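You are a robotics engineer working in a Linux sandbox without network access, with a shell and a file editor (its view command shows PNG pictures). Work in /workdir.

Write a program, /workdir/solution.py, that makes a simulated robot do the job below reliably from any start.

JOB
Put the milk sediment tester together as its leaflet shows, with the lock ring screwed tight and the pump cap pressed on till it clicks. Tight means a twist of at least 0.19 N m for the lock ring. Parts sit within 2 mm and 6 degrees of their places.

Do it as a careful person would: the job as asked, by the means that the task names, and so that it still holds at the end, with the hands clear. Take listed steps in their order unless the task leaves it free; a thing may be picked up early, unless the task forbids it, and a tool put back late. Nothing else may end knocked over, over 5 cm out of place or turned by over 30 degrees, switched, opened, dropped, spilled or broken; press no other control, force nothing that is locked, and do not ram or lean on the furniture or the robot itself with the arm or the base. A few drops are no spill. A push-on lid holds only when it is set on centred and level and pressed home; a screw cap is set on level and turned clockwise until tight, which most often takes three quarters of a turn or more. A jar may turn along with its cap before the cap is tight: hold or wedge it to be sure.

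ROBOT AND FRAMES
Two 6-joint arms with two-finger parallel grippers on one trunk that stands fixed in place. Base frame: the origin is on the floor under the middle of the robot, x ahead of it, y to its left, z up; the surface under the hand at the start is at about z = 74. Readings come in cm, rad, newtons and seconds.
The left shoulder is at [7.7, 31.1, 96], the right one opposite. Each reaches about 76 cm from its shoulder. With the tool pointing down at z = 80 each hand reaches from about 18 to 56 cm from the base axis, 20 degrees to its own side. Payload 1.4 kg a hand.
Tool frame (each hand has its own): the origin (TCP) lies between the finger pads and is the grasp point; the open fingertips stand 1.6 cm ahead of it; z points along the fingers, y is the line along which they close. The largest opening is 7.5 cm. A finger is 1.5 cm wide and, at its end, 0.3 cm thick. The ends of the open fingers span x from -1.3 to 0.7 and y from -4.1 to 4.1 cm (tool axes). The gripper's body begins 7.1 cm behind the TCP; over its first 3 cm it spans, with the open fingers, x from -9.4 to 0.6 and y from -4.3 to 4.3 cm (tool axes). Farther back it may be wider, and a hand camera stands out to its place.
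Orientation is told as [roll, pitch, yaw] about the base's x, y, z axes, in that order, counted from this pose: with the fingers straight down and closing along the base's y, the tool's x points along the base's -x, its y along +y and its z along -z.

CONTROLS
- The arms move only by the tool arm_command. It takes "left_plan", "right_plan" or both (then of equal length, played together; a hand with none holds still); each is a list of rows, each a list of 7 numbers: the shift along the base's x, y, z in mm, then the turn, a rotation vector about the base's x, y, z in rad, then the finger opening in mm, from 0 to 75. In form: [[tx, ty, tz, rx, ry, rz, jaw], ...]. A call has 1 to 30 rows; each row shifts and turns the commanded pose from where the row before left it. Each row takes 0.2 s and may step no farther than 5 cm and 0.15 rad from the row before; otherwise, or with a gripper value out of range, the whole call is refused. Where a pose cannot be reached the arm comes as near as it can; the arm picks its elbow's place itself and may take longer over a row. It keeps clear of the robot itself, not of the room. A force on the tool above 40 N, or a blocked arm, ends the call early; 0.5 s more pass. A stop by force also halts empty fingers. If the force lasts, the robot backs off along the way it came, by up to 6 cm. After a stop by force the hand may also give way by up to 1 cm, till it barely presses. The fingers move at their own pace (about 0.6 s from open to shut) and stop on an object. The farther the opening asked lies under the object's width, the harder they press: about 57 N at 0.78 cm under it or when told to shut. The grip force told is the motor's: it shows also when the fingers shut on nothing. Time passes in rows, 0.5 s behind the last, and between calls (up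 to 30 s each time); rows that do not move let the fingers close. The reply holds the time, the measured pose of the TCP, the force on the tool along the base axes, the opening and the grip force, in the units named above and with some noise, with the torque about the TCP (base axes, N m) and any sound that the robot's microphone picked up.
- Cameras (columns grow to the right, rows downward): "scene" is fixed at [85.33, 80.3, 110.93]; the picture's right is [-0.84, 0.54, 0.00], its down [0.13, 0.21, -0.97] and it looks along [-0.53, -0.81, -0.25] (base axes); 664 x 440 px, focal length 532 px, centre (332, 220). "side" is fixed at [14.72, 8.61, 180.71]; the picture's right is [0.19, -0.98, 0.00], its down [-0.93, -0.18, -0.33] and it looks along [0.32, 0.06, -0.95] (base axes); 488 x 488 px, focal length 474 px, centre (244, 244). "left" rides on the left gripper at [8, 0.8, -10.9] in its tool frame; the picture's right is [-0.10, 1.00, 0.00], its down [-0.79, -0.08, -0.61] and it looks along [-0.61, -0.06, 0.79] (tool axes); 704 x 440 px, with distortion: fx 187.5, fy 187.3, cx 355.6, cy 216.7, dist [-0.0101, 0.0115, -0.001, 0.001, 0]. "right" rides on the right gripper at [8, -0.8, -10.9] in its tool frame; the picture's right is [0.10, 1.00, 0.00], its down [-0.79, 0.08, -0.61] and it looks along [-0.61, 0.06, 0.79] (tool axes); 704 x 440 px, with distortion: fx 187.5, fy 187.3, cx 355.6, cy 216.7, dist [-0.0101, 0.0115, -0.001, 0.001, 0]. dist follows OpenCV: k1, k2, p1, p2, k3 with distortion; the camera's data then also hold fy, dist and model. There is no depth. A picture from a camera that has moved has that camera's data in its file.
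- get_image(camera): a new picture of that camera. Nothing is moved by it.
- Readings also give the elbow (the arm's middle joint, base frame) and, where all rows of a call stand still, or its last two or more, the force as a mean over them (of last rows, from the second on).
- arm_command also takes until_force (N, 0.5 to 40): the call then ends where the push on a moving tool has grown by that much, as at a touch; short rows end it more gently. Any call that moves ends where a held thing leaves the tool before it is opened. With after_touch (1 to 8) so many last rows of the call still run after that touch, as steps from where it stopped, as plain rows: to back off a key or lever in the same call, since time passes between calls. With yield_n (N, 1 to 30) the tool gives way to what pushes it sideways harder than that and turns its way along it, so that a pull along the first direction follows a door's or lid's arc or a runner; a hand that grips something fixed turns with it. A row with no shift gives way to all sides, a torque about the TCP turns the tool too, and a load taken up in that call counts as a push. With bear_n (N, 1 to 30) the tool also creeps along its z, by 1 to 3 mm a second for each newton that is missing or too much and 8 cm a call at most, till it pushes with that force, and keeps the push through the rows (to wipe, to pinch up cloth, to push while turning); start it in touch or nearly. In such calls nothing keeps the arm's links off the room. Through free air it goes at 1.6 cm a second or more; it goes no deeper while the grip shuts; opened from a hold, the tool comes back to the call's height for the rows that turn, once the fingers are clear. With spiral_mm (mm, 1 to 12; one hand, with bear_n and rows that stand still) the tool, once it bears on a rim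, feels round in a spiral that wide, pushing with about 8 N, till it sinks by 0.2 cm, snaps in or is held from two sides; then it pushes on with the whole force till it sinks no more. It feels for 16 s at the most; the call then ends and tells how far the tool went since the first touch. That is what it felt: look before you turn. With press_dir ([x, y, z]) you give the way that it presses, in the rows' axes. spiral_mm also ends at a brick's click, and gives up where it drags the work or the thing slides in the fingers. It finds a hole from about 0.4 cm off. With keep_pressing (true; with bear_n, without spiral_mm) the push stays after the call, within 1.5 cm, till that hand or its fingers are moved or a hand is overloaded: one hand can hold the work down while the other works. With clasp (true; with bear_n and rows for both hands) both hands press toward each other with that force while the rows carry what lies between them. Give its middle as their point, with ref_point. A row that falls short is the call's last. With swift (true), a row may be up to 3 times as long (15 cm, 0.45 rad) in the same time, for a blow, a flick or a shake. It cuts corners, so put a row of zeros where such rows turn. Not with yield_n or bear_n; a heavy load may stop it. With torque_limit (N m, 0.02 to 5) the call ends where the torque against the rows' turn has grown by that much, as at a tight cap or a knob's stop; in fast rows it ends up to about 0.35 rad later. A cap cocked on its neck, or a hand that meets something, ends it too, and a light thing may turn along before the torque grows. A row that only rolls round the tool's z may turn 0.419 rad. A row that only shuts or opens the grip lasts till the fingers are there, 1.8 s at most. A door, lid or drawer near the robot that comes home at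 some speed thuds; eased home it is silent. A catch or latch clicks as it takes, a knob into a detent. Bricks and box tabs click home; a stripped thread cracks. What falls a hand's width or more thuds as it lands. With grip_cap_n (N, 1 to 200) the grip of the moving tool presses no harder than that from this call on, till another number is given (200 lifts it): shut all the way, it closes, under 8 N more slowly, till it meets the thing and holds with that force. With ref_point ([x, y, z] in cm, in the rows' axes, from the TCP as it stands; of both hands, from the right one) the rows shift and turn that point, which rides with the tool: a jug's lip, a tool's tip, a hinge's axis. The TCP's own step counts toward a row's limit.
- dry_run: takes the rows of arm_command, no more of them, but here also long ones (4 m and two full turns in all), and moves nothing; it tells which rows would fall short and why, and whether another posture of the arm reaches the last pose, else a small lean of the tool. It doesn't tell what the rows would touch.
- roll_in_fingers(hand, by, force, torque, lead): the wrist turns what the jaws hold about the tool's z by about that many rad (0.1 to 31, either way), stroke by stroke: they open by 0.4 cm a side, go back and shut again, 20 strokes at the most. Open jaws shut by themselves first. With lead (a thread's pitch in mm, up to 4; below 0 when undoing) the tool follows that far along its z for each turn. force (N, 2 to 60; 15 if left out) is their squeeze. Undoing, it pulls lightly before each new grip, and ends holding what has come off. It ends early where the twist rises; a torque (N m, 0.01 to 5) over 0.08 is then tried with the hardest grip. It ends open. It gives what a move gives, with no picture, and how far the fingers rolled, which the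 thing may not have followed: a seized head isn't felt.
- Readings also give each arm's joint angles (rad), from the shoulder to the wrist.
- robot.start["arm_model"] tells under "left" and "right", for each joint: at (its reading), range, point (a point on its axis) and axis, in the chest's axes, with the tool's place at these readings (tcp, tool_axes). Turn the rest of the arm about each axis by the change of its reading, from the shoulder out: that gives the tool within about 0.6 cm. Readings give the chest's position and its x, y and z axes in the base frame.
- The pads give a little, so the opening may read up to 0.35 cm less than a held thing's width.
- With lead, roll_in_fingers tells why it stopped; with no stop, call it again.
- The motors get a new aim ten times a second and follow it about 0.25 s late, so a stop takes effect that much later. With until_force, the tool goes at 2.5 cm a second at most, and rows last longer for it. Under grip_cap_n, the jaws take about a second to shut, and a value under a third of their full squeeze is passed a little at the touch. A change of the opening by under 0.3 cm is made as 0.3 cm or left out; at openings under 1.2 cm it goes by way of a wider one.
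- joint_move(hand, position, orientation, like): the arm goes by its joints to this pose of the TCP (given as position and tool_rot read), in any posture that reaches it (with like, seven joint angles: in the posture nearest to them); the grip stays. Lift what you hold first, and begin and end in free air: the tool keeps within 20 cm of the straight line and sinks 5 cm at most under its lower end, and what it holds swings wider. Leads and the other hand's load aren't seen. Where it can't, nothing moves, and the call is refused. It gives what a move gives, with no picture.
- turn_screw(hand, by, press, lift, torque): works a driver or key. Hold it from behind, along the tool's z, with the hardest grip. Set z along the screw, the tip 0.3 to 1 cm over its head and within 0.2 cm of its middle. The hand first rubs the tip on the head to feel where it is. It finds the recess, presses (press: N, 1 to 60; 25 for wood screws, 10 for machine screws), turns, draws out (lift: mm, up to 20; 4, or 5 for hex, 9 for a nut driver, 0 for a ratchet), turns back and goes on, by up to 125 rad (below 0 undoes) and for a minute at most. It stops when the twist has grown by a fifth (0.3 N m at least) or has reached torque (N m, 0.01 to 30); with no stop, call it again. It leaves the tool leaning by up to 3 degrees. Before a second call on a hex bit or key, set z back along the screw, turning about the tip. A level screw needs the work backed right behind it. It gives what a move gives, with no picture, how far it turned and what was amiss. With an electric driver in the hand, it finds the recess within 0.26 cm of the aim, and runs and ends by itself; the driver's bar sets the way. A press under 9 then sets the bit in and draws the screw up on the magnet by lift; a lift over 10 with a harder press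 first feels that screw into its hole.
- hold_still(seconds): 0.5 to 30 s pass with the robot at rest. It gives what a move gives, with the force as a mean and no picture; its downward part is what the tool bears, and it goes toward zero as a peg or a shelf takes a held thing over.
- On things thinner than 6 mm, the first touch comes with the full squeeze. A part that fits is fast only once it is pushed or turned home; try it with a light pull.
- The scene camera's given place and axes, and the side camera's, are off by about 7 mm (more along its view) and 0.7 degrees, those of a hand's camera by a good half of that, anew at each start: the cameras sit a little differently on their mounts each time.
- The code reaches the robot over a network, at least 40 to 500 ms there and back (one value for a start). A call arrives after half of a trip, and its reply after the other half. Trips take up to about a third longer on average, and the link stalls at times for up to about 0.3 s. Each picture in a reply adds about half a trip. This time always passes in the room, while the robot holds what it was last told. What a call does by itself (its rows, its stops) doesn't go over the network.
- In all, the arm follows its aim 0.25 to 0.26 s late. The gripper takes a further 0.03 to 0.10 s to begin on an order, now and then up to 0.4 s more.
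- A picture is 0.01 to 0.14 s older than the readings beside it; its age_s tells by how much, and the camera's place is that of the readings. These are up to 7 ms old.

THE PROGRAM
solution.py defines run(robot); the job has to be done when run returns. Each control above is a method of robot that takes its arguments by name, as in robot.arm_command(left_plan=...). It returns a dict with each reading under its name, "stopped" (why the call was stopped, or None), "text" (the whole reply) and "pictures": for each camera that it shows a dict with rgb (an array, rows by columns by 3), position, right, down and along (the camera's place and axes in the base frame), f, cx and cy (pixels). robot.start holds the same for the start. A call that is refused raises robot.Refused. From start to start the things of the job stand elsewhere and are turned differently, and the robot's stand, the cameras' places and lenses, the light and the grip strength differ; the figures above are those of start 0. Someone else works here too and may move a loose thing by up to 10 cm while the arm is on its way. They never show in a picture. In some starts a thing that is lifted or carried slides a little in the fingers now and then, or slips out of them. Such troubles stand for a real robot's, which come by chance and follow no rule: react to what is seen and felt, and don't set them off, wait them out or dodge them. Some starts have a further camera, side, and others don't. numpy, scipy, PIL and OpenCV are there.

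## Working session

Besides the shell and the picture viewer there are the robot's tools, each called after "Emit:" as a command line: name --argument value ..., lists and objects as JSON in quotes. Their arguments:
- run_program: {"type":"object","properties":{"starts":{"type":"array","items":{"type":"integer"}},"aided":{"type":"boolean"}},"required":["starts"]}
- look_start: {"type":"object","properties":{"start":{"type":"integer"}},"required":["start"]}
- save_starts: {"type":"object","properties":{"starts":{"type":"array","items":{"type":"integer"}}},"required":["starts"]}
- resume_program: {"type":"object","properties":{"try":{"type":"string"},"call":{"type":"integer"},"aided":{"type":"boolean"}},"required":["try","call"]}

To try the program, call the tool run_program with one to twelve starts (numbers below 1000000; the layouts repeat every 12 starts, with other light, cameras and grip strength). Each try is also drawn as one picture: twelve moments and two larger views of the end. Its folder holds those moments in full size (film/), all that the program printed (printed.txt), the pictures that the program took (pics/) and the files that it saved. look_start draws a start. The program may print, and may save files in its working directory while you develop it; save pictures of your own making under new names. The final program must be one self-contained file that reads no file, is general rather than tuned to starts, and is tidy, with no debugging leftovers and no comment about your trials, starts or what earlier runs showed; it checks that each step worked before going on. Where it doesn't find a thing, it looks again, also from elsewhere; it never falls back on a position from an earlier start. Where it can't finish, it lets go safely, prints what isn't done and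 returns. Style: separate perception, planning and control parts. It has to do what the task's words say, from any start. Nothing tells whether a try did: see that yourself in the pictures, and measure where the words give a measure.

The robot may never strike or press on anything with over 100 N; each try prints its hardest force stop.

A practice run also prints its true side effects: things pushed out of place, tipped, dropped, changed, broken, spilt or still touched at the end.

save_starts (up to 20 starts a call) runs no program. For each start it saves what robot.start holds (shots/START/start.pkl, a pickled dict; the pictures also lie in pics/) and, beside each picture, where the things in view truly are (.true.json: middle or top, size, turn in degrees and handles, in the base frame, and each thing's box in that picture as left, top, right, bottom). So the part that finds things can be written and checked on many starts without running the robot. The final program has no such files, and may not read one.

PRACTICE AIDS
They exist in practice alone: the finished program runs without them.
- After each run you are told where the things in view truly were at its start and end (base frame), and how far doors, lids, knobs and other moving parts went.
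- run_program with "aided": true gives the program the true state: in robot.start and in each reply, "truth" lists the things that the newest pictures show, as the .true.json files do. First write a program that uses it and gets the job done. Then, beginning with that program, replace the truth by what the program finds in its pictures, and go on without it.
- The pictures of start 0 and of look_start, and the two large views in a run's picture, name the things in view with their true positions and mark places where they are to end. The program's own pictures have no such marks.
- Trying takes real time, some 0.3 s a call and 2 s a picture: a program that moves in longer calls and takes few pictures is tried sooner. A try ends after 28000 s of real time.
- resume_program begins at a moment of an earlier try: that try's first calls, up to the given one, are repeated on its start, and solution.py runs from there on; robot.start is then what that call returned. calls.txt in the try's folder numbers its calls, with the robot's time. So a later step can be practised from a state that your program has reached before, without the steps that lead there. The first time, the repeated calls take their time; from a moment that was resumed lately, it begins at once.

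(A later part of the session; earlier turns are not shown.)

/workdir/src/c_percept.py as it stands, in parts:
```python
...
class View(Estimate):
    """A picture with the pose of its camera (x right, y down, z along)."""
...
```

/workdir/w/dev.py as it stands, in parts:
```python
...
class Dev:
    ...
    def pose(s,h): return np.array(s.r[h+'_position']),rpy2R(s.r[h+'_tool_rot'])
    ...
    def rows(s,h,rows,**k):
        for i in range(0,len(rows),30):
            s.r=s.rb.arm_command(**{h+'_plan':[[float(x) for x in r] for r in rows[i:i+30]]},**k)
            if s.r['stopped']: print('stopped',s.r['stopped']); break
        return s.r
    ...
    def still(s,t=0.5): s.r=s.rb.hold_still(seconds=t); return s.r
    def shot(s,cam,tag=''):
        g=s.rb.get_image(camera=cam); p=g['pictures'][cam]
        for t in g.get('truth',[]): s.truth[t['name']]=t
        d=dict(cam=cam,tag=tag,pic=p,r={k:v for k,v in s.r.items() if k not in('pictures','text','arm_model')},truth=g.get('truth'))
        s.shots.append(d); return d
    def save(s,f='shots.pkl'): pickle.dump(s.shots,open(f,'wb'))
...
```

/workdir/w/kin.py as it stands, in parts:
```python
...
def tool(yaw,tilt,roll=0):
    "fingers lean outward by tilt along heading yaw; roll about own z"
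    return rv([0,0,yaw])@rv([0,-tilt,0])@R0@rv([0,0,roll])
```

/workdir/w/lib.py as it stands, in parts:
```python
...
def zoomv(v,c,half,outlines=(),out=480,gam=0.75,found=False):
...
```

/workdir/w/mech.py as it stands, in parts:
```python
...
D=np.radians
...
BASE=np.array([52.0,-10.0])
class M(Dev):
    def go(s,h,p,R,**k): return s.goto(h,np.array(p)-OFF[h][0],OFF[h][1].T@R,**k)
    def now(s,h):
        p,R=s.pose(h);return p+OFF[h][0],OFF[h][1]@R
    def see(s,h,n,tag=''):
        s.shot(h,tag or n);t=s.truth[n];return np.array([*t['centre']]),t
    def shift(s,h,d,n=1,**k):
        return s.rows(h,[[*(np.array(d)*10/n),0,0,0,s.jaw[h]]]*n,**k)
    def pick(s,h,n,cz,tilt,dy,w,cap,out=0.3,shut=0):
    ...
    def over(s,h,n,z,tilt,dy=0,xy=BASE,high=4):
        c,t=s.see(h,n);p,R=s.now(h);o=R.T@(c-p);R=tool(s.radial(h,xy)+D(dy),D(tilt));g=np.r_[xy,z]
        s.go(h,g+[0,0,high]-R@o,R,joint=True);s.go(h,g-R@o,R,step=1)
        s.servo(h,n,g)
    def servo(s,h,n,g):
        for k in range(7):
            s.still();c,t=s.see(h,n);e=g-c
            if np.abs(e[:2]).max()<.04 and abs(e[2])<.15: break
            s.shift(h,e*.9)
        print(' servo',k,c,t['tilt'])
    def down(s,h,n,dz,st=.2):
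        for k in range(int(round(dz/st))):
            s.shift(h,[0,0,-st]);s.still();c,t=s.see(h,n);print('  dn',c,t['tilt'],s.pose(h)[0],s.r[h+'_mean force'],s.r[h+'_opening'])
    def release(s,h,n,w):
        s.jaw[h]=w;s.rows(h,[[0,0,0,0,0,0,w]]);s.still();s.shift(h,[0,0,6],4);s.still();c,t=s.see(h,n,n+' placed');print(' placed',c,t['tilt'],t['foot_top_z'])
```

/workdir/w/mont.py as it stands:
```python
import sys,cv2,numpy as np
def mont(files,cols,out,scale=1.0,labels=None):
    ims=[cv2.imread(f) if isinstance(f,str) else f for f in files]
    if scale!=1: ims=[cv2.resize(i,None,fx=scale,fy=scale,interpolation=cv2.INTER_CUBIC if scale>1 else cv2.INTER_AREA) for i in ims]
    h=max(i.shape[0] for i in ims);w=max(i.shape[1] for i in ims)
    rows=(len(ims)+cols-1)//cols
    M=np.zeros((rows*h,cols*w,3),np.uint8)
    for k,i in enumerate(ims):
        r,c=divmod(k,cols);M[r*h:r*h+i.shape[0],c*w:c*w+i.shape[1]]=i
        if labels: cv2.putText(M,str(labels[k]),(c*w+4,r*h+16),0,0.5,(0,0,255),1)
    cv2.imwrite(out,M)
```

Emit:
run_program --starts '[5]' --aided true

```text
start 5: the program ran to its end; ended at 108 s after 113 calls; force stops 0; side effects: none; picture: runs/009_start5/film.png
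truly, at the start (base frame, cm): drain insert middle [61.4, -13.3, 75.1], turned 22.0 degrees; sieve disc middle [50.4, 4.3, 76.7], turned -92.0 degrees; seal ring middle [53.7, 13.7, 74.7], turned 133.0 degrees; filter pad middle [42.8, 4.2, 76.4], turned -89.0 degrees; tester barrel middle [54.9, -35.5, 79.0], turned -140.0 degrees; lock ring middle [39.8, -15.3, 76.2], turned 7.0 degrees; pump cap middle [44.7, -28.2, 76.4], turned 99.0 degrees; test sample middle [39.0, 41.0, 78.0], turned -90.0 degrees; test sample middle [39.0, 33.5, 78.0], turned -90.0 degrees; test sample middle [39.0, 48.5, 78.0], turned -90.0 degrees; test sample middle [46.5, 41.0, 78.0], turned -90.0 degrees; test sample middle [46.5, 33.5, 78.0], turned -90.0 degrees; test sample middle [46.5, 48.5, 78.0], turned -90.0 degrees; test sample middle [54.0, 33.5, 78.0], turned -90.0 degrees; test sample middle [54.0, 48.5, 78.0], turned -90.0 degrees; clamp knob middle [46.0, -52.5, 75.1], turned -90.0 degrees
truly, at the end (base frame, cm): drain insert middle [52.0, -10.1, 80.9], turned 53.0 degrees; sieve disc middle [52.0, -10.0, 82.2], turned -106.0 degrees; seal ring middle [53.7, 13.7, 74.7], turned 133.0 degrees; filter pad middle [42.8, 4.2, 76.4], turned -89.0 degrees; tester barrel middle [54.9, -35.5, 79.0], turned -140.0 degrees; lock ring middle [39.8, -15.3, 76.2], turned 7.0 degrees; pump cap middle [44.7, -28.2, 76.4], turned 99.0 degrees; test sample middle [39.0, 41.0, 78.0], turned -90.0 degrees; test sample middle [39.0, 33.5, 78.0], turned -90.0 degrees; test sample middle [39.0, 48.5, 78.0], turned -90.0 degrees; test sample middle [46.5, 41.0, 78.0], turned -90.0 degrees; test sample middle [46.5, 33.5, 78.0], turned -90.0 degrees; test sample middle [46.5, 48.5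, 78.0], turned -90.0 degrees; leaflet middle [78.3, -16.3, 87.3], turned -82.0 degrees; test sample middle [54.0, 33.5, 78.0], turned -90.0 degrees; test sample middle [54.0, 48.5, 78.0], turned -90.0 degrees
drain insert grip 4.46 9.3 [-0.16 -0.01 -0.48]
 up [ 61.2 -13.6  87.3] 1 4.46
 servo 6 [ 51.9 -10.   82.6] 2
  dn [ 52.  -10.   82.4] 1 [ 51.41 -10.05  84.12] [-0.54, -0.26, 0.14] 4.46
  dn [52.  -9.9 82.2] 1 [ 51.47 -10.04  83.9 ] [-0.71, -0.01, 0.41] 4.46
  dn [52.2 -9.9 82.1] 2 [51.58 -9.95 83.8 ] [-0.18, 0.16, 0.49] 4.46
  dn [52.2 -9.9 82. ] 2 [51.6  -9.96 83.66] [-0.53, -0.44, 2.0] 4.46
  dn [52.2 -9.9 82. ] 2 [51.59 -9.96 83.62] [-0.92, -0.18, 4.33] 4.46
  dn [52.2 -9.9 82. ] 2 [51.59 -9.95 83.57] [-1.88, -0.85, 4.72] 4.46
  dn [52.1 -9.9 81.9] 2 [51.55 -9.96 83.5 ] [-2.53, -0.64, 5.49] 4.46
 placed [ 52.  -10.   80.9] 0 [79.8, 82.1]
sieve disc grip 3.43 3.4 [ 0.04  0.09 -0.08]
 up [50.6  4.1 89.4] 0 3.43
 servo 1 [ 52. -10.  83.] 1
  dn [ 52.  -10.   82.9] 1 [ 51.62 -10.01  84.52] [0.09, 0.11, 0.34] 3.43
  dn [ 51.9 -10.1  82.6] 1 [ 51.58 -10.05  84.23] [-0.16, -0.04, 0.13] 3.43
  dn [ 52.  -10.   82.4] 1 [ 51.63 -10.03  84.07] [0.14, -0.01, 0.62] 3.43
  dn [ 52.  -10.   82.3] 1 [ 51.61 -10.04  83.99] [0.17, 0.22, 0.87] 3.43
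 placed [ 52.  -10.   82.2] 0 [81.7, 82.7]
```

```bash
cd /workdir; cat > solution.py <<'EOF'
import sys; sys.path.insert(0,'/workdir/w')
from mech import *
def run(robot):
    d=M(robot);h='right'
    d.shift(h,[-8,4,4],4)
    n='seal ring';d.pick(h,n,74.6,45,0,45,3);d.over(h,n,83.0+.7,35);d.down(h,n,1.0);d.release(h,n,60)
    d.save()
    n='filter pad';d.pick(h,n,76.15,25,0,34,1,out=0.2);d.over(h,n,83.8+.2,25);d.down(h,n,.6);d.release(h,n,45)
    d.save()
    n='tester barrel';d.pick(h,n,81.5,30,0,40,10);d.over(h,n,83.9+5,30);d.down(h,n,1.2);d.release(h,n,60)
    d.save()
EOF
tail -3 runs/009_start5/calls.txt
```

```text
111 106.9 s arm_command
112 108.0 s hold_still
113 108.2 s get_image
```

Emit:
resume_program --try "009_start5" --call 113 --aided true

```text
start 5: the program ran to its end; ended at 282 s after 171 calls; force stops 0; side effects: none; picture: runs/010_start5/film.png
truly, at the start (base frame, cm): drain insert middle [61.4, -13.3, 75.1], turned 22.0 degrees; sieve disc middle [50.4, 4.3, 76.7], turned -92.0 degrees; seal ring middle [53.7, 13.7, 74.7], turned 133.0 degrees; filter pad middle [42.8, 4.2, 76.4], turned -89.0 degrees; tester barrel middle [54.9, -35.5, 79.0], turned -140.0 degrees; lock ring middle [39.8, -15.3, 76.2], turned 7.0 degrees; pump cap middle [44.7, -28.2, 76.4], turned 99.0 degrees; test sample middle [39.0, 41.0, 78.0], turned -90.0 degrees; test sample middle [39.0, 33.5, 78.0], turned -90.0 degrees; test sample middle [39.0, 48.5, 78.0], turned -90.0 degrees; test sample middle [46.5, 41.0, 78.0], turned -90.0 degrees; test sample middle [46.5, 33.5, 78.0], turned -90.0 degrees; test sample middle [46.5, 48.5, 78.0], turned -90.0 degrees; test sample middle [54.0, 33.5, 78.0], turned -90.0 degrees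; test sample middle [54.0, 48.5, 78.0], turned -90.0 degrees; clamp knob middle [46.0, -52.5, 75.1], turned -90.0 degrees
truly, at the end (base frame, cm): drain insert middle [52.0, -10.0, 80.9], turned 52.0 degrees; sieve disc middle [52.0, -9.9, 82.2], turned -107.0 degrees; seal ring middle [52.0, -9.9, 82.8], turned 112.0 degrees; filter pad middle [52.1, -9.9, 82.9], turned -110.0 degrees; tester barrel middle [52.1, -9.9, 88.1], turned -111.0 degrees; lock ring middle [39.8, -15.3, 76.2], turned 7.0 degrees; pump cap middle [44.7, -28.2, 76.4], turned 99.0 degrees; test sample middle [39.0, 41.0, 78.0], turned -90.0 degrees; test sample middle [39.0, 33.5, 78.0], turned -90.0 degrees; test sample middle [39.0, 48.5, 78.0], turned -90.0 degrees; test sample middle [46.5, 41.0, 78.0], turned -90.0 degrees; test sample middle [46.5, 33.5, 78.0], turned -90.0 degrees; test sample middle [46.5, 48.5, 78.0], turned -90.0 degrees; leaflet middle [78.3, -16.3, 87.3], turned -82.0 degrees; test sample middle [54.0, 33.5, 78.0], turned -90.0 degrees; test sample middle [54.0, 48.5, 78.0], turned -90.0 degrees
seal ring grip 4.46 6.0 [-0.02  0.04 -0.25]
 up [53.8 13.3 86.6] 1 4.46
 servo 1 [ 52.  -10.   83.8] 9
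  dn [ 52.  -10.   83.6] 9 [ 51.3  -10.21  84.82] [-0.18, 0.31, 0.57] 4.46
  dn [ 52.1 -10.   83.5] 9 [ 51.35 -10.22  84.7 ] [0.06, 0.32, 0.36] 4.46
  dn [ 52.  -10.1  83.3] 9 [ 51.33 -10.23  84.53] [0.03, 0.41, 0.44] 4.46
  dn [ 52.1 -10.1  83.1] 9 [ 51.31 -10.23  84.37] [-0.89, 0.12, 0.85] 4.46
  dn [ 52.2 -10.   83.1] 9 [ 51.41 -10.18  84.34] [-0.18, 0.14, 1.37] 4.46
 placed [ 52.  -10.1  82.8] 0 [82.1, 83.5]
filter pad grip 3.31 5.9 [-0.19 -0.01 -0.37]
 up [43.1  4.  89.2] 0 3.31
 servo 6 [ 52.1 -10.   84.2] 3
  dn [ 52.2 -10.   84.2] 3 [51.52 -9.79 85.35] [1.1, 0.04, 4.11] 3.31
  dn [ 52.2 -10.   84.2] 3 [51.54 -9.87 85.32] [2.65, 0.96, 4.82] 3.31
  dn [52.2 -9.9 84.2] 4 [51.6  -9.76 85.26] [-1.29, -0.78, 4.89] 3.31
 placed [52.1 -9.9 82.9] 0 [82.7, 83.1]
tester barrel grip 3.68 8.2 [-0.15  0.01 -0.33]
 up [ 54.6 -35.4  91.1] 1 3.68
 servo 6 [ 51.8 -10.   88.8] 1
  dn [52.  -9.9 89.1] 1 [51.61 -9.88 93.45] [0.06, 0.13, -0.25] 3.68
  dn [52.1 -9.9 89. ] 1 [51.64 -9.91 93.33] [1.14, 0.47, 0.23] 3.66
  dn [52.  -9.9 88.8] 1 [51.58 -9.9  93.12] [-0.62, -0.12, -0.18] 3.66
  dn [52.1 -9.9 88.6] 1 [51.62 -9.86 92.95] [0.55, 0.45, 0.12] 3.66
  dn [52.  -9.9 88.4] 1 [51.57 -9.92 92.73] [-0.38, -0.05, 0.0] 3.66
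  dn [52.1 -9.9 88.4] 0 [51.66 -9.88 92.68] [0.55, 0.0, 0.24] 3.66
 placed [52.1 -9.9 88.1] 0 [83.1, 93.1]
```

```bash
cd /workdir; cat > solution.py <<'EOF'
import sys; sys.path.insert(0,'/workdir/w')
from mech import *
def run(robot):
    d=M(robot);h='right'
    d.shift(h,[0,0,6],4)
    p,R=d.now(h);d.go(h,[40,-22,101],tool(0.3,D(45)),joint=True)
    n='lock ring';d.pick(h,n,76.8,55,-10,58,20,out=-.17)
    d.shift(h,[0,0,8],4)
    d.over(h,n,93.9+2.25,55,high=1)
    d.down(h,n,4,.8);d.servo(h,n,np.r_[BASE,92.5]);d.down(h,n,7,1);d.servo(h,n,np.r_[BASE,85.8]);d.down(h,n,3.6,.4)
    print(d.truth['tester barrel'])
    d.shot('scene');d.save()
EOF
```

```text
(no output)
```

Emit:
resume_program --try "010_start5" --call 284 --aided true

```text
start 5: the program ran to its end; ended at 396 s after 132 calls; force stops 0; side effects: sed ring is still touched; picture: runs/011_start5/film.png
truly, at the start (base frame, cm): drain insert middle [61.4, -13.3, 75.1], turned 22.0 degrees; sieve disc middle [50.4, 4.3, 76.7], turned -92.0 degrees; seal ring middle [53.7, 13.7, 74.7], turned 133.0 degrees; filter pad middle [42.8, 4.2, 76.4], turned -89.0 degrees; tester barrel middle [54.9, -35.5, 79.0], turned -140.0 degrees; lock ring middle [39.8, -15.3, 76.2], turned 7.0 degrees; pump cap middle [44.7, -28.2, 76.4], turned 99.0 degrees; test sample middle [39.0, 41.0, 78.0], turned -90.0 degrees; test sample middle [39.0, 33.5, 78.0], turned -90.0 degrees; test sample middle [39.0, 48.5, 78.0], turned -90.0 degrees; test sample middle [46.5, 41.0, 78.0], turned -90.0 degrees; test sample middle [46.5, 33.5, 78.0], turned -90.0 degrees; test sample middle [46.5, 48.5, 78.0], turned -90.0 degrees; test sample middle [54.0, 33.5, 78.0], turned -90.0 degrees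; test sample middle [54.0, 48.5, 78.0], turned -90.0 degrees; clamp knob middle [46.0, -52.5, 75.1], turned -90.0 degrees
truly, at the end (base frame, cm): drain insert middle [52.0, -10.0, 80.9], turned 52.0 degrees; sieve disc middle [52.1, -9.9, 82.2], turned -107.0 degrees; seal ring middle [52.1, -9.9, 82.8], turned 112.0 degrees; filter pad middle [52.2, -9.8, 82.9], turned -110.0 degrees; tester barrel middle [52.1, -9.9, 88.1], turned -111.0 degrees; lock ring middle [52.2, -9.9, 83.3], turned 17.0 degrees; pump cap middle [44.7, -28.2, 76.4], turned 99.0 degrees; test sample middle [39.0, 41.0, 78.0], turned -90.0 degrees; test sample middle [39.0, 33.5, 78.0], turned -90.0 degrees; test sample middle [39.0, 48.5, 78.0], turned -90.0 degrees; test sample middle [46.5, 41.0, 78.0], turned -90.0 degrees; test sample middle [46.5, 33.5, 78.0], turned -90.0 degrees; leaflet middle [78.3, -16.3, 87.3], turned -82.0 degrees; test sample middle [46.5, 48.5, 78.0], turned -90.0 degrees; test sample middle [54.0, 33.5, 78.0], turned -90.0 degrees; test sample middle [54.0, 48.5, 78.0], turned -90.0 degrees
lock ring grip 5.73 16.8 [-0.03 -0.   -0.1 ]
 up [ 39.1 -15.6  88.3] 2 5.73
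 servo 6 [ 52.  -10.1  96.2] 0
  dn [ 52.2 -10.   96.2] 0 [51.67 -9.96 98.47] [0.23, -0.13, 0.04] 5.73
  dn [ 52.  -10.   95.3] 0 [ 51.55 -10.    97.49] [0.25, -0.38, -0.44] 5.73
  dn [ 52.  -10.   94.4] 0 [51.55 -9.98 96.68] [0.15, -0.18, 0.17] 5.73
  dn [ 52.  -10.   93.6] 0 [51.57 -9.96 95.88] [0.61, 0.07, -0.11] 5.73
  dn [ 52.  -10.   92.9] 0 [51.51 -9.97 95.13] [0.19, 0.01, -0.36] 5.73
 servo 1 [ 52.  -10.   92.5] 0
  dn [ 52.  -10.   91.5] 0 [51.55 -9.97 93.72] [0.44, 0.07, 0.05] 5.73
  dn [ 52.  -10.   90.5] 0 [51.55 -9.93 92.73] [-0.19, 0.0, 0.04] 5.73
  dn [52.1 -9.9 89.5] 0 [51.58 -9.9  91.78] [0.78, 0.36, -0.56] 5.73
  dn [52.1 -9.9 88.5] 0 [51.57 -9.91 90.74] [0.33, 0.07, -0.14] 5.73
  dn [52.1 -9.9 87.5] 0 [51.58 -9.88 89.77] [0.58, 0.18, -0.4] 5.73
  dn [ 52.  -10.   86.5] 0 [51.53 -9.91 88.78] [0.1, 0.17, -0.43] 5.73
  dn [ 52.  -10.   85.6] 0 [51.52 -9.96 87.85] [0.19, 0.17, -0.6] 5.73
 servo 5 [ 52.  -10.   85.7] 0
  dn [52.1 -9.9 85.8] 0 [51.58 -9.98 88.07] [0.12, 0.35, -0.81] 5.73
  dn [52.1 -9.9 85.7] 0 [51.63 -9.89 87.91] [0.11, 0.05, -0.07] 5.73
  dn [52.2 -9.9 85.3] 0 [51.66 -9.89 87.5 ] [0.33, 0.26, -0.05] 5.73
  dn [52.2 -9.9 84.9] 0 [51.65 -9.89 87.11] [0.25, 0.33, 0.3] 5.73
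  dn [52.1 -9.9 84.4] 0 [51.64 -9.88 86.66] [0.78, -0.1, -0.41] 5.73
  dn [52.1 -9.9 84. ] 0 [51.62 -9.93 86.22] [0.19, -0.01, -0.39] 5.73
  dn [52.1 -9.9 83.7] 0 [51.64 -9.91 85.91] [0.06, 0.13, -0.36] 5.73
  dn [52.2 -9.9 83.3] 0 [51.65 -9.9  85.51] [-0.12, 0.19, 0.04] 5.73
  dn [52.2 -9.9 83.3] 0 [51.75 -9.89 85.45] [-0.91, -0.39, 1.5] 5.73
{'name': 'tester barrel', 'centre': [52.1, -9.9, 88.1], 'size': [4.5, 4.5, 10.0], 'yaw': -111.0, 'tilt': 0, 'foot_top_z': [83.1, 93.1]}
```

```bash
cd /workdir; tail -1 runs/011_start5/calls.txt; cat > solution.py <<'EOF'
import sys; sys.path.insert(0,'/workdir/w')
from mech import *
def run(robot):
    d=M(robot);h='right';n='lock ring';d.jaw[h]=0
    def turn(a,steps,dz=0,**k):
        c,_=d.see(h,n);p,R=d.now(h)
        r=d.rows(h,[[0,0,dz*10/steps,0,0,D(a)/steps,d.jaw[h]]]*steps,ref_point=list(np.r_[BASE+[.08,.05],p[2]]-p),**k)
        t1=r[h+'_ft_torque'];tx=r['text']
        if 'sound' in tx or 'click' in tx or 'crack' in tx: print([l for l in tx.split('\n') if 'sound' in l or 'click' in l or 'crack' in l])
        d.still();c,t=d.see(h,n);R=d.now(h)[1]
        print(a,'hd %.0f'%np.degrees(np.arctan2(R[1,2],R[0,2])),c,t['yaw'],t['tilt'],d.pose(h)[0],d.r[h+'_mean force'],t1,d.r[h+'_ft_torque'],d.r[h+'_opening'])
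    for k in range(3): turn(-15,4,-.05)
    for s in range(4):
        d.jaw[h]=72;d.rows(h,[[0,0,0,0,0,0,72]]);turn(90,16,.0)
        d.jaw[h]=0;d.rows(h,[[0,0,0,0,0,0,0]]*2,grip_cap_n=20)
        for k in range(4): turn(-22.5,5,-.05,torque_limit=0.6)
    d.shot('scene');d.save()
EOF
```

```text
416 396.2 s get_image
```

Emit:
resume_program --try "011_start5" --call 416 --aided true

```text
start 5: the program ran to its end; ended at 499 s after 101 calls; force stops 0; side effects: sed ring is still touched; sed barrel is still touched; picture: runs/012_start5/film.png
truly, at the start (base frame, cm): drain insert middle [61.4, -13.3, 75.1], turned 22.0 degrees; sieve disc middle [50.4, 4.3, 76.7], turned -92.0 degrees; seal ring middle [53.7, 13.7, 74.7], turned 133.0 degrees; filter pad middle [42.8, 4.2, 76.4], turned -89.0 degrees; tester barrel middle [54.9, -35.5, 79.0], turned -140.0 degrees; lock ring middle [39.8, -15.3, 76.2], turned 7.0 degrees; pump cap middle [44.7, -28.2, 76.4], turned 99.0 degrees; test sample middle [39.0, 41.0, 78.0], turned -90.0 degrees; test sample middle [39.0, 33.5, 78.0], turned -90.0 degrees; test sample middle [39.0, 48.5, 78.0], turned -90.0 degrees; test sample middle [46.5, 41.0, 78.0], turned -90.0 degrees; test sample middle [46.5, 33.5, 78.0], turned -90.0 degrees; test sample middle [46.5, 48.5, 78.0], turned -90.0 degrees; test sample middle [54.0, 33.5, 78.0], turned -90.0 degrees; test sample middle [54.0, 48.5, 78.0], turned -90.0 degrees; clamp knob middle [46.0, -52.5, 75.1], turned -90.0 degrees
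truly, at the end (base frame, cm): drain insert middle [52.0, -10.0, 80.9], turned 49.0 degrees; seal ring middle [52.0, -9.9, 82.8], turned 107.0 degrees; filter pad middle [52.0, -10.0, 82.9], turned -98.0 degrees; tester barrel middle [52.3, -9.9, 88.2], turned -153.0 degrees; lock ring middle [52.0, -10.0, 82.7], turned -33.0 degrees; pump cap middle [44.7, -28.2, 76.4], turned 99.0 degrees; test sample middle [39.0, 41.0, 78.0], turned -90.0 degrees; test sample middle [39.0, 33.5, 78.0], turned -90.0 degrees; test sample middle [39.0, 48.5, 78.0], turned -90.0 degrees; test sample middle [46.5, 41.0, 78.0], turned -90.0 degrees; leaflet middle [78.3, -16.3, 87.3], turned -82.0 degrees; test sample middle [46.5, 33.5, 78.0], turned -90.0 degrees; test sample middle [46.5, 48.5, 78.0], turned -90.0 degrees; test sample middle [54.0, 33.5, 78.0], turned -90.0 degrees; test sample middle [54.0, 48.5, 78.0], turned -90.0 degrees; test sample middle [61.5, 41.0, 78.0], turned -90.0 degrees
.03, 0.04] 5.68
90 hd 68 [ 52.  -10.   82.9] -30.0 0 [52.07 -9.95 85.68] [-1.14, 0.27, 0.12] [-0.01, 0.02, -0.09] [0.02, -0.04, -0.03] 7.18
-22.5 hd 48 [ 52.  -10.   82.9] -53.0 0 [52.03 -9.7  85.72] [-0.3, -0.98, 1.37] [0.07, -0.03, 0.09] [0.04, 0.08, 0.06] 5.66
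-22.5 hd 25 [ 52.  -10.   82.9] -78.0 0 [52.06 -9.6  85.78] [-3.52, -2.0, 2.49] [0.15, 0.03, 0.13] [0.25, -0.01, 0.08] 5.59
-22.5 hd 2 [ 52.  -10.   82.9] -101.0 0 [52.03 -9.67 85.83] [-4.31, -2.4, 2.29] [0.14, -0.02, 0.05] [0.17, -0.01, 0.09] 5.59
-22.5 hd -21 [ 52.  -10.   82.9] -124.0 0 [52.04 -9.74 85.89] [-4.81, -3.06, 2.32] [0.11, -0.1, 0.01] [0.18, -0.09, 0.06] 5.59
90 hd 68 [ 52.  -10.   82.9] -124.0 0 [52.27 -9.93 85.41] [-2.16, 0.07, 0.21] [0.0, -0.05, -0.05] [-0.01, 0.02, -0.03] 7.2
-22.5 hd 48 [ 52.  -10.   82.8] -146.0 0 [52.03 -9.71 85.47] [-1.1, -1.57, 3.2] [-0.06, 0.05, 0.03] [-0.03, 0.1, 0.1] 5.59
-22.5 hd 25 [ 52.  -10.   82.8] -169.0 0 [52.06 -9.65 85.53] [-4.87, -2.54, 3.26] [0.13, -0.04, 0.02] [0.19, 0.01, 0.04] 5.59
-22.5 hd 2 [ 52.  -10.   82.8] 168.0 0 [52.05 -9.79 85.56] [-6.12, -2.47, 3.61] [0.18, 0.01, 0.1] [0.2, -0.01, 0.11] 5.59
-22.5 hd -21 [ 52.  -10.   82.8] 145.0 0 [52.04 -9.82 85.62] [-6.16, -2.82, 2.89] [0.24, -0.13, 0.09] [0.31, -0.15, 0.02] 5.59
90 hd 68 [ 52.  -10.   82.8] 145.0 0 [52.71 -9.88 85.33] [-2.3, 0.3, 0.36] [-0.04, -0.05, -0.08] [0.02, 0.01, -0.03] 7.2
-22.5 hd 48 [ 52.  -10.   82.8] 124.0 0 [52.26 -9.57 85.17] [-1.93, -1.4, 3.38] [-0.09, 0.07, 0.04] [-0.03, 0.05, 0.07] 5.59
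-22.5 hd 25 [ 52.  -10.   82.8] 101.0 0 [52.31 -9.64 85.19] [-4.52, -2.04, 4.54] [0.18, -0.03, 0.08] [0.08, 0.06, 0.05] 5.59
-22.5 hd 2 [ 52.  -10.   82.8] 78.0 0 [52.33 -9.86 85.25] [-7.05, -3.11, 4.43] [0.23, -0.07, 0.1] [0.3, -0.05, 0.08] 5.59
-22.5 hd -21 [ 52.  -10.   82.8] 56.0 0 [52.33 -9.92 85.27] [-6.6, -2.66, 2.98] [0.27, -0.15, 0.11] [0.3, -0.1, 0.06] 5.59
90 hd 68 [ 52.  -10.   82.8] 56.0 0 [52.9  -9.84 85.06] [-2.41, -0.17, 0.13] [-0.01, -0.1, -0.05] [0.01, -0.08, -0.02] 7.2
-22.5 hd 49 [ 52.  -10.   82.7] 35.0 0 [52.3  -9.54 84.89] [-2.62, -2.04, 3.83] [-0.09, -0.08, 0.07] [-0.12, -0.06, 0.1] 5.59
-22.5 hd 26 [ 52.  -10.   82.7] 12.0 0 [52.43 -9.66 84.91] [-6.35, -2.37, 4.46] [0.04, -0.05, 0.11] [0.13, -0.05, 0.08] 5.59
-22.5 hd 2 [ 52.  -10.   82.7] -11.0 0 [52.45 -9.86 84.93] [-8.5, -3.06, 4.34] [0.35, -0.1, 0.11] [0.42, -0.11, 0.1] 5.59
-22.5 hd -21 [ 52.  -10.   82.7] -33.0 0 [52.43 -9.97 85.01] [-6.36, -2.23, 2.61] [0.07, -0.04, 0.03] [0.17, -0.08, 0.05] 5.59
```

```bash
cd /workdir; head -4 runs/012_start5/printed.txt; tail -1 runs/012_start5/calls.txt; python - <<'EOF'
import sys;sys.path.insert(0,'w')
from lib import *
S=pickle.load(open('runs/012_start5/shots.pkl','rb'))
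v=View(S[-1]['pic']);a=zoomv(v,(51,-10,88),13,out=600)
mont([a,S[-2]['pic']['rgb'][::-1,::-1,::-1].copy()],2,'w/a.png')
EOF
```

```text
-15 hd 9 [ 52.1 -10.   83.1] -1.0 3 [51.67 -9.72 85.28] [-2.05, -1.16, -0.61] [-0.1, -0.01, 0.01] [0.05, -0.06, 0.01] 5.68
-15 hd -6 [ 52.1 -10.   83. ] -16.0 3 [51.69 -9.6  85.27] [-2.53, -1.59, 0.21] [0.05, 0.01, 0.05] [0.01, -0.02, 0.06] 5.68
-15 hd -21 [ 52.1 -10.   83. ] -31.0 4 [51.75 -9.45 85.36] [-2.8, -2.14, 0.23] [0.03, 0.02, 0.03] [0.03, -0.03, 0.04] 5.68
90 hd 68 [ 52.  -10.   82.9] -30.0 0 [52.07 -9.95 85.68] [-1.14, 0.27, 0.12] [-0.01, 0.02, -0.09] [0.02, -0.04, -0.03] 7.18
517 498.4 s get_image
```

View /workdir/w/a.png

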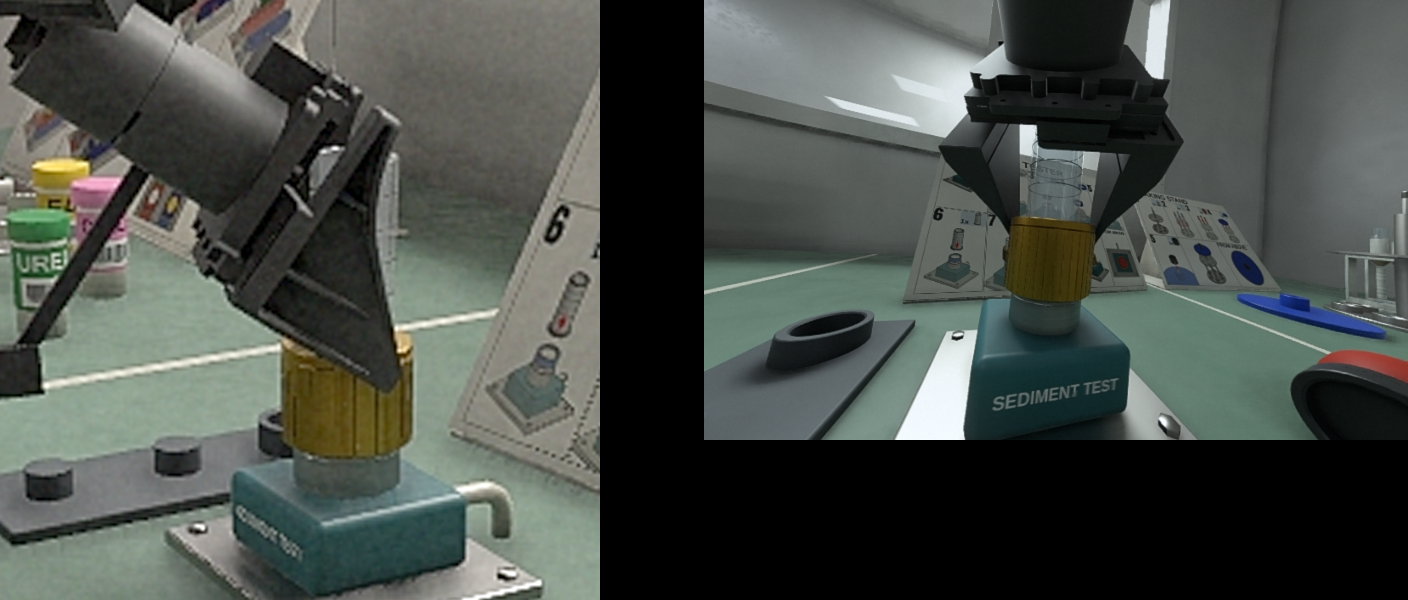

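```bash
cd /workdir; cat > solution.py <<'EOF'
import sys; sys.path.insert(0,'/workdir/w')
from mech import *
def run(robot):
    d=M(robot);h='right';n='lock ring';d.jaw[h]=0
    def turn(a,steps,dz=0,**k):
        p,R=d.now(h)
        r=d.rows(h,[[0,0,dz*10/steps,0,0,D(a)/steps,d.jaw[h]]]*steps,ref_point=list(np.r_[BASE,p[2]]-p),**k)
        t1=r[h+'_ft_torque'];tx=r['text']
        if 'sound' in tx or 'click' in tx or 'crack' in tx: print([l for l in tx.split('\n') if 'sound' in l or 'click' in l or 'crack' in l])
        d.still();c,t=d.see(h,n);R=d.now(h)[1]
        print(a,'hd %.1f'%np.degrees(np.arctan2(R[1,2],R[0,2])),c,t['yaw'],d.pose(h)[0],d.r[h+'_mean force'],t1[2],d.r[h+'_ft_torque'][2],d.r[h+'_opening'])
        return t['yaw']
    for s in range(10):
        d.jaw[h]=72;d.rows(h,[[0,0,0,0,0,0,72]]);y0=turn(90,16,.0)
        R=tool(D(68),D(62));c,t=d.see(h,n);p=np.r_[BASE,c[2]+2.25-1.9]+.1*np.array([np.cos(D(68)),np.sin(D(68)),0])-R@[.6,0,1.6]
        d.go(h,p,R);d.still();d.shift(h,p-d.now(h)[0])
        d.jaw[h]=0;d.rows(h,[[0,0,0,0,0,0,0]]*2,grip_cap_n=20)
        for k in range(2): y=turn(-45,10,-.02,torque_limit=0.6)
        if abs((y0-y)%360-90)>10: break
    print(d.truth['tester barrel'])
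    d.shot('scene');d.save()
EOF
```

```text
(no output)
```

Emit:
resume_program --try "012_start5" --call 517 --aided true

```text
start 5: the program ran to its end; ended at 686 s after 136 calls; force stops 0; side effects: sed ring is still touched; picture: runs/013_start5/film.png
truly, at the start (base frame, cm): drain insert middle [61.4, -13.3, 75.1], turned 22.0 degrees; sieve disc middle [50.4, 4.3, 76.7], turned -92.0 degrees; seal ring middle [53.7, 13.7, 74.7], turned 133.0 degrees; filter pad middle [42.8, 4.2, 76.4], turned -89.0 degrees; tester barrel middle [54.9, -35.5, 79.0], turned -140.0 degrees; lock ring middle [39.8, -15.3, 76.2], turned 7.0 degrees; pump cap middle [44.7, -28.2, 76.4], turned 99.0 degrees; test sample middle [39.0, 41.0, 78.0], turned -90.0 degrees; test sample middle [39.0, 33.5, 78.0], turned -90.0 degrees; test sample middle [39.0, 48.5, 78.0], turned -90.0 degrees; test sample middle [46.5, 41.0, 78.0], turned -90.0 degrees; test sample middle [46.5, 33.5, 78.0], turned -90.0 degrees; test sample middle [46.5, 48.5, 78.0], turned -90.0 degrees; test sample middle [54.0, 33.5, 78.0], turned -90.0 degrees; test sample middle [54.0, 48.5, 78.0], turned -90.0 degrees; clamp knob middle [46.0, -52.5, 75.1], turned -90.0 degrees
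truly, at the end (base frame, cm): tester barrel middle [51.9, -9.9, 88.1], turned -153.0 degrees; lock ring middle [52.0, -10.0, 82.3], turned -30.0 degrees; pump cap middle [44.7, -28.2, 76.4], turned 99.0 degrees; test sample middle [39.0, 41.0, 78.0], turned -90.0 degrees; test sample middle [39.0, 33.5, 78.0], turned -90.0 degrees; test sample middle [39.0, 48.5, 78.0], turned -90.0 degrees; test sample middle [46.5, 41.0, 78.0], turned -90.0 degrees; test sample middle [46.5, 33.5, 78.0], turned -90.0 degrees; leaflet middle [78.3, -16.3, 87.3], turned -82.0 degrees; test sample middle [46.5, 48.5, 78.0], turned -90.0 degrees; test sample middle [54.0, 33.5, 78.0], turned -90.0 degrees; test sample middle [54.0, 48.5, 78.0], turned -90.0 degrees; test sample middle [61.5, 41.0, 78.0], turned -90.0 degrees; test sample middle [61.5, 48.5, 78.0], turned -90.0 degrees; clamp knob middle [46.0, -52.5, 75.1], turned -90.0 degrees
7.8 [ 52.  -10.   82.6] 144.0 [ 52.06 -10.84  84.59] [-2.24, 0.05, 0.25] -0.05 -0.06 7.2
-45 hd 24.6 [ 52.  -10.   82.6] 100.0 [ 51.04 -10.13  84.58] [-5.17, -2.79, 5.08] 0.09 0.09 5.59
-45 hd -21.3 [ 52.  -10.   82.6] 54.0 [50.95 -9.42 84.73] [-5.11, -2.82, 1.69] 0.1 -0.03 5.59
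90 hd 68.2 [ 52.  -10.   82.6] 54.0 [ 51.97 -10.92  84.34] [-2.04, 0.29, 0.32] -0.06 -0.03 7.2
-45 hd 24.4 [ 52.  -10.   82.5] 10.0 [ 50.96 -10.15  84.47] [-1.6, -1.16, 1.84] 0.12 0.1 5.59
-45 hd -21.6 [ 52.  -10.   82.5] -36.0 [50.94 -9.4  84.61] [-5.05, -3.39, 1.27] 0.03 -0.02 5.59
90 hd 67.7 [ 52.  -10.   82.5] -36.0 [ 52.19 -10.93  84.81] [-1.62, 0.15, 0.36] -0.06 -0.02 7.2
-45 hd 24.3 [ 52.  -10.   82.5] -80.0 [ 50.9  -10.13  84.31] [-5.05, -3.11, 4.44] 0.04 0.09 5.59
-45 hd -21.8 [ 52.  -10.   82.5] -126.0 [50.84 -9.36 84.45] [-5.9, -3.49, 2.96] 0.05 -0.02 5.59
90 hd 68.0 [ 52.  -10.   82.5] -126.0 [ 52.08 -10.99  84.35] [-1.82, 0.35, 0.35] -0.06 -0.02 7.2
-45 hd 24.0 [ 52.  -10.   82.4] -171.0 [ 50.76 -10.19  84.13] [-3.15, -1.83, 3.36] 0.07 0.08 5.59
-45 hd -22.0 [ 52.  -10.   82.4] 144.0 [50.68 -9.22 84.27] [-5.11, -3.29, 1.33] 0.05 -0.02 5.59
90 hd 67.7 [ 52.  -10.   82.4] 144.0 [ 52.09 -10.96  84.5 ] [-2.19, 0.08, -0.08] -0.07 -0.03 7.2
-45 hd 24.7 [ 52.  -10.   82.4] 100.0 [ 50.93 -10.15  84.26] [-4.66, -2.77, 3.97] 0.11 0.07 5.59
-45 hd -22.0 [ 52.  -10.   82.4] 54.0 [50.87 -9.34 84.4 ] [-7.43, -3.14, 2.85] 0.03 0.0 5.59
90 hd 68.2 [ 52.  -10.   82.4] 54.0 [ 52.12 -10.93  84.18] [-1.97, 0.19, 0.44] -0.08 -0.08 7.2
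-45 hd 24.2 [ 52.  -10.   82.3] 10.0 [ 50.98 -10.11  84.51] [-5.34, -3.05, 4.78] 0.07 0.08 5.59
stopped stopped in row 10 (right hand): the torque grew by the amount asked; the commanded pose is now the measured one
-45 hd -21.1 [ 52.  -10.   82.3] -30.0 [50.8  -9.23 84.64] [-0.46, -0.88, 0.22] 0.4 0.3 5.66
90 hd 68.3 [ 52.  -10.   82.3] -30.0 [ 51.58 -11.11  84.77] [-2.09, 0.2, 0.12] -0.09 -0.02 7.15
stopped stopped in row 3 (right hand): the torque grew by the amount asked; the commanded pose is now the measured one
-45 hd 64.5 [ 52.  -10.   82.3] -28.0 [ 51.68 -10.72  84.16] [-1.92, 0.7, 0.14] -0.39 -0.28 5.77
stopped stopped in row 7 (right hand): the torque grew by the amount asked; the commanded pose is now the measured one
-45 hd 41.9 [ 52.  -10.   82.3] -30.0 [ 51.33 -10.38  84.19] [-0.46, -0.04, -0.01] -0.1 0.0 5.61
{'name': 'tester barrel', 'centre': [51.9, -9.9, 88.1], 'size': [4.5, 4.5, 10.0], 'yaw': -153.0, 'tilt': 0, 'foot_top_z': [83.1, 93.1]}
```

```bash
cd /workdir; tail -1 runs/013_start5/calls.txt; grep -c . runs/013_start5/printed.txt; cat > solution.py <<'EOF'
import sys; sys.path.insert(0,'/workdir/w')
from mech import *
def run(robot):
    d=M(robot);h='right';n='lock ring';d.jaw[h]=0
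    def turn(a,steps,dz=0,**k):
        p,R=d.now(h)
        r=d.rows(h,[[0,0,dz*10/steps,0,0,D(a)/steps,d.jaw[h]]]*steps,ref_point=list(np.r_[BASE,p[2]]-p),**k)
        t1=r[h+'_ft_torque'];tx=r['text']
        ex=[l for l in tx.split('\n') if not l.startswith(('left','right','time','chest','truth'))]
        c,t=d.see(h,n);R=d.now(h)[1]
        print('hd %.1f'%np.degrees(np.arctan2(R[1,2],R[0,2])),t['yaw'],t1[2],d.r[h+'_opening'],d.r[h+'_finger_force'],str(ex)[:150])
    for cap in (20,200):
        for k in range(9): turn(-3,2,grip_cap_n=cap)
    print(d.r.keys())
EOF
```

```text
653 685.7 s get_image
31
```

Emit:
resume_program --try "013_start5" --call 653 --aided true

```text
start 5: the program ran to its end; ended at 712 s after 36 calls; force stops 0; side effects: sed ring is still touched; picture: runs/014_start5/film.png
truly, at the start (base frame, cm): drain insert middle [61.4, -13.3, 75.1], turned 22.0 degrees; sieve disc middle [50.4, 4.3, 76.7], turned -92.0 degrees; seal ring middle [53.7, 13.7, 74.7], turned 133.0 degrees; filter pad middle [42.8, 4.2, 76.4], turned -89.0 degrees; tester barrel middle [54.9, -35.5, 79.0], turned -140.0 degrees; lock ring middle [39.8, -15.3, 76.2], turned 7.0 degrees; pump cap middle [44.7, -28.2, 76.4], turned 99.0 degrees; test sample middle [39.0, 41.0, 78.0], turned -90.0 degrees; test sample middle [39.0, 33.5, 78.0], turned -90.0 degrees; test sample middle [39.0, 48.5, 78.0], turned -90.0 degrees; test sample middle [46.5, 41.0, 78.0], turned -90.0 degrees; test sample middle [46.5, 33.5, 78.0], turned -90.0 degrees; test sample middle [46.5, 48.5, 78.0], turned -90.0 degrees; test sample middle [54.0, 33.5, 78.0], turned -90.0 degrees; test sample middle [54.0, 48.5, 78.0], turned -90.0 degrees; clamp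 knob middle [46.0, -52.5, 75.1], turned -90.0 degrees
truly, at the end (base frame, cm): tester barrel middle [51.9, -9.9, 88.1], turned -153.0 degrees; lock ring middle [52.0, -10.0, 82.3], turned -30.0 degrees; pump cap middle [44.7, -28.2, 76.4], turned 99.0 degrees; test sample middle [39.0, 41.0, 78.0], turned -90.0 degrees; test sample middle [39.0, 33.5, 78.0], turned -90.0 degrees; test sample middle [39.0, 48.5, 78.0], turned -90.0 degrees; test sample middle [46.5, 41.0, 78.0], turned -90.0 degrees; leaflet middle [78.3, -16.3, 87.3], turned -82.0 degrees; test sample middle [46.5, 33.5, 78.0], turned -90.0 degrees; test sample middle [46.5, 48.5, 78.0], turned -90.0 degrees; test sample middle [54.0, 33.5, 78.0], turned -90.0 degrees; test sample middle [54.0, 48.5, 78.0], turned -90.0 degrees; test sample middle [61.5, 41.0, 78.0], turned -90.0 degrees; test sample middle [61.5, 48.5, 78.0], turned -90.0 degrees; clamp knob middle [46.0, -52.5, 75.1], turned -90.0 degrees
hd 40.6 -30.0 0.63 5.63 19.4 []
hd 37.8 -30.0 0.73 5.7 22.7 []
hd 35.0 -30.0 0.49 5.75 17.7 []
hd 31.7 -30.0 0.49 5.77 19.5 []
hd 28.3 -30.0 0.37 5.8 20.1 []
hd 25.0 -30.0 0.37 5.77 19.9 []
hd 22.2 -30.0 0.25 5.75 17.3 []
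hd 19.1 -30.0 0.09 5.7 17.2 []
hd 15.9 -30.0 0.05 5.63 16.1 []
hd 14.2 -30.0 0.71 5.59 54.7 []
hd 12.4 -30.0 1.5 5.59 55.7 []
hd 10.2 -30.0 1.73 5.63 58.7 []
hd 7.3 -30.0 1.54 5.68 57.9 []
hd 3.7 -30.0 1.33 5.73 57.9 []
hd -0.0 -30.0 1.17 5.75 58.1 []
hd -3.2 -30.0 0.85 5.75 58.1 []
hd -6.9 -30.0 0.61 5.73 58.0 []
hd -10.4 -30.0 0.28 5.66 58.3 []
dict_keys(['stopped', 'text', 'time', 'left_position', 'left_tool_rot', 'left_wrist_force', 'left_ft_torque', 'left_opening', 'left_finger_force', 'left_joint angles', 'left_elbow', 'right_position', 'right_tool_rot', 'right_wrist_force', 'right_ft_torque', 'right_opening', 'right_finger_force', 'right_joint angles', 'right_elbow', "right joints allow a turn about the tool's z of", 'chest position', 'chest axes', 'truth', 'pictures'])
```

```bash
cd /workdir; cat > solution.py <<'EOF'
import sys; sys.path.insert(0,'/workdir/w')
from mech import *
def run(robot):
    d=M(robot);h='right';n='pump cap';d.jaw[h]=75
    d.rows(h,[[0,0,0,0,0,0,75]]);p,R=d.now(h);u=R[:,2]*[1,1,0];d.shift(h,-9*u+[0,0,3],4);d.shift(h,[0,0,6],3)
    c,t=d.see(h,n);print(t)
    a=np.array([np.cos(D(-81)),np.sin(D(-81)),0]);cup=c-3.0*a;R=tool(D(-81),D(-10));p=cup-R@[-.3,0,.5]
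    d.go(h,p+[0,0,12],R,joint=True);d.go(h,p+[0,0,3],R);d.go(h,p,R,step=.7);d.still();d.shift(h,p-d.now(h)[0]);d.still();d.shot(h)
    d.jaw[h]=0;d.rows(h,[[0,0,0,0,0,0,0]]*3,grip_cap_n=40);d.still();print(d.r[h+'_opening']);d.shot(h)
    d.shift(h,[0,0,14],5);d.go(h,[42,-26,100],tool(D(10),D(80)),joint=True);d.still();print(d.see(h,n)[1])
    d.over(h,n,93.8+4.05,80,xy=[51.95,-9.95],high=2);d.shot('scene')
    d.down(h,n,2.7,.3);d.shot('scene');d.save()
EOF
```

```text
(no output)
```

Emit:
resume_program --try "013_start5" --call 653 --aided true

```text
start 5: the program ran to its end; ended at 757 s after 71 calls; force stops 0; side effects: sed pump is still touched; picture: runs/015_start5/film.png
truly, at the start (base frame, cm): drain insert middle [61.4, -13.3, 75.1], turned 22.0 degrees; sieve disc middle [50.4, 4.3, 76.7], turned -92.0 degrees; seal ring middle [53.7, 13.7, 74.7], turned 133.0 degrees; filter pad middle [42.8, 4.2, 76.4], turned -89.0 degrees; tester barrel middle [54.9, -35.5, 79.0], turned -140.0 degrees; lock ring middle [39.8, -15.3, 76.2], turned 7.0 degrees; pump cap middle [44.7, -28.2, 76.4], turned 99.0 degrees; test sample middle [39.0, 41.0, 78.0], turned -90.0 degrees; test sample middle [39.0, 33.5, 78.0], turned -90.0 degrees; test sample middle [39.0, 48.5, 78.0], turned -90.0 degrees; test sample middle [46.5, 41.0, 78.0], turned -90.0 degrees; test sample middle [46.5, 33.5, 78.0], turned -90.0 degrees; test sample middle [46.5, 48.5, 78.0], turned -90.0 degrees; test sample middle [54.0, 33.5, 78.0], turned -90.0 degrees; test sample middle [54.0, 48.5, 78.0], turned -90.0 degrees; clamp knob middle [46.0, -52.5, 75.1], turned -90.0 degrees
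truly, at the end (base frame, cm): tester barrel middle [52.1, -9.9, 88.2], turned -153.0 degrees; lock ring middle [52.0, -10.0, 82.3], turned -30.0 degrees; pump cap middle [52.1, -9.9, 96.2], turned -156.0 degrees; test sample middle [39.0, 41.0, 78.0], turned -90.0 degrees; test sample middle [39.0, 33.5, 78.0], turned -90.0 degrees; test sample middle [39.0, 48.5, 78.0], turned -90.0 degrees; test sample middle [46.5, 41.0, 78.0], turned -90.0 degrees; test sample middle [46.5, 33.5, 78.0], turned -90.0 degrees; test sample middle [46.5, 48.5, 78.0], turned -90.0 degrees; leaflet middle [78.3, -16.3, 87.3], turned -82.0 degrees; test sample middle [54.0, 33.5, 78.0], turned -90.0 degrees; test sample middle [54.0, 48.5, 78.0], turned -90.0 degrees; test sample middle [61.5, 41.0, 78.0], turned -90.0 degrees; test sample middle [61.5, 48.5, 78.0], turned -90.0 degrees
{'name': 'pump cap', 'centre': [44.7, -28.2, 76.4], 'size': [4.9, 4.9, 8.1], 'yaw': 99.0, 'tilt': 89, 'foot_top_z': [73.9, 78.9]}
4.74
{'name': 'pump cap', 'centre': [43.0, -25.8, 103.4], 'size': [4.9, 4.9, 8.1], 'yaw': -170.0, 'tilt': 1, 'foot_top_z': [99.3, 107.5]}
 servo 6 [51.9 -9.9 97.7] 1
  dn [51.9 -9.9 97.8] 1 [ 51.35 -10.15  94.82] [-0.77, 0.0, -0.34] 4.74
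  dn [52.  -9.9 97.7] 1 [ 51.41 -10.14  94.7 ] [-0.65, 0.1, 0.32] 4.74
  dn [52.  -9.9 97.5] 1 [ 51.45 -10.1   94.55] [0.08, 0.25, 0.38] 4.74
  dn [52.  -9.9 97.3] 1 [ 51.48 -10.08  94.28] [-0.13, 0.3, 0.26] 4.74
  dn [52.  -9.9 97. ] 1 [ 51.47 -10.11  93.97] [-0.15, 0.12, 0.72] 4.74
  dn [52.  -9.9 96.6] 1 [ 51.45 -10.1   93.6 ] [-0.31, 0.26, 0.46] 4.74
  dn [52.  -9.9 96.4] 1 [ 51.47 -10.13  93.4 ] [0.1, 0.32, 0.71] 4.74
  dn [52.  -9.9 96.2] 1 [ 51.45 -10.1   93.17] [-0.47, -0.22, 0.65] 4.74
  dn [52.1 -9.9 96.2] 2 [ 51.54 -10.05  93.18] [-0.7, -0.18, 1.33] 4.74
```

```bash
cd /workdir; tail -1 runs/015_start5/calls.txt; cat > solution.py <<'EOF'
import sys; sys.path.insert(0,'/workdir/w')
from mech import *
def run(robot):
    d=M(robot);h='right';n='pump cap';d.jaw[h]=0
    for k in range(14):
        r=d.shift(h,[0,0,-.5],2,grip_cap_n=200);ex=[l for l in r['text'].split('\n') if not l.startswith(('left','right','time','chest','truth'))]
        r=d.still();ex+=[l for l in r['text'].split('\n') if not l.startswith(('left','right','time','chest','truth'))]
        c,t=d.see(h,n);print(c,t['tilt'],d.truth['tester barrel']['centre'],d.pose(h)[0],np.degrees(r[h+'_tool_rot']),r[h+'_mean force'],r[h+'_opening'],ex,[k for k in r if k[:4] not in('left','righ','ches','time','text','stop','trut','pict')])
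        if 'click' in str(ex): break
    d.shot('scene');d.save()
EOF
```

```text
724 756.9 s get_image
```

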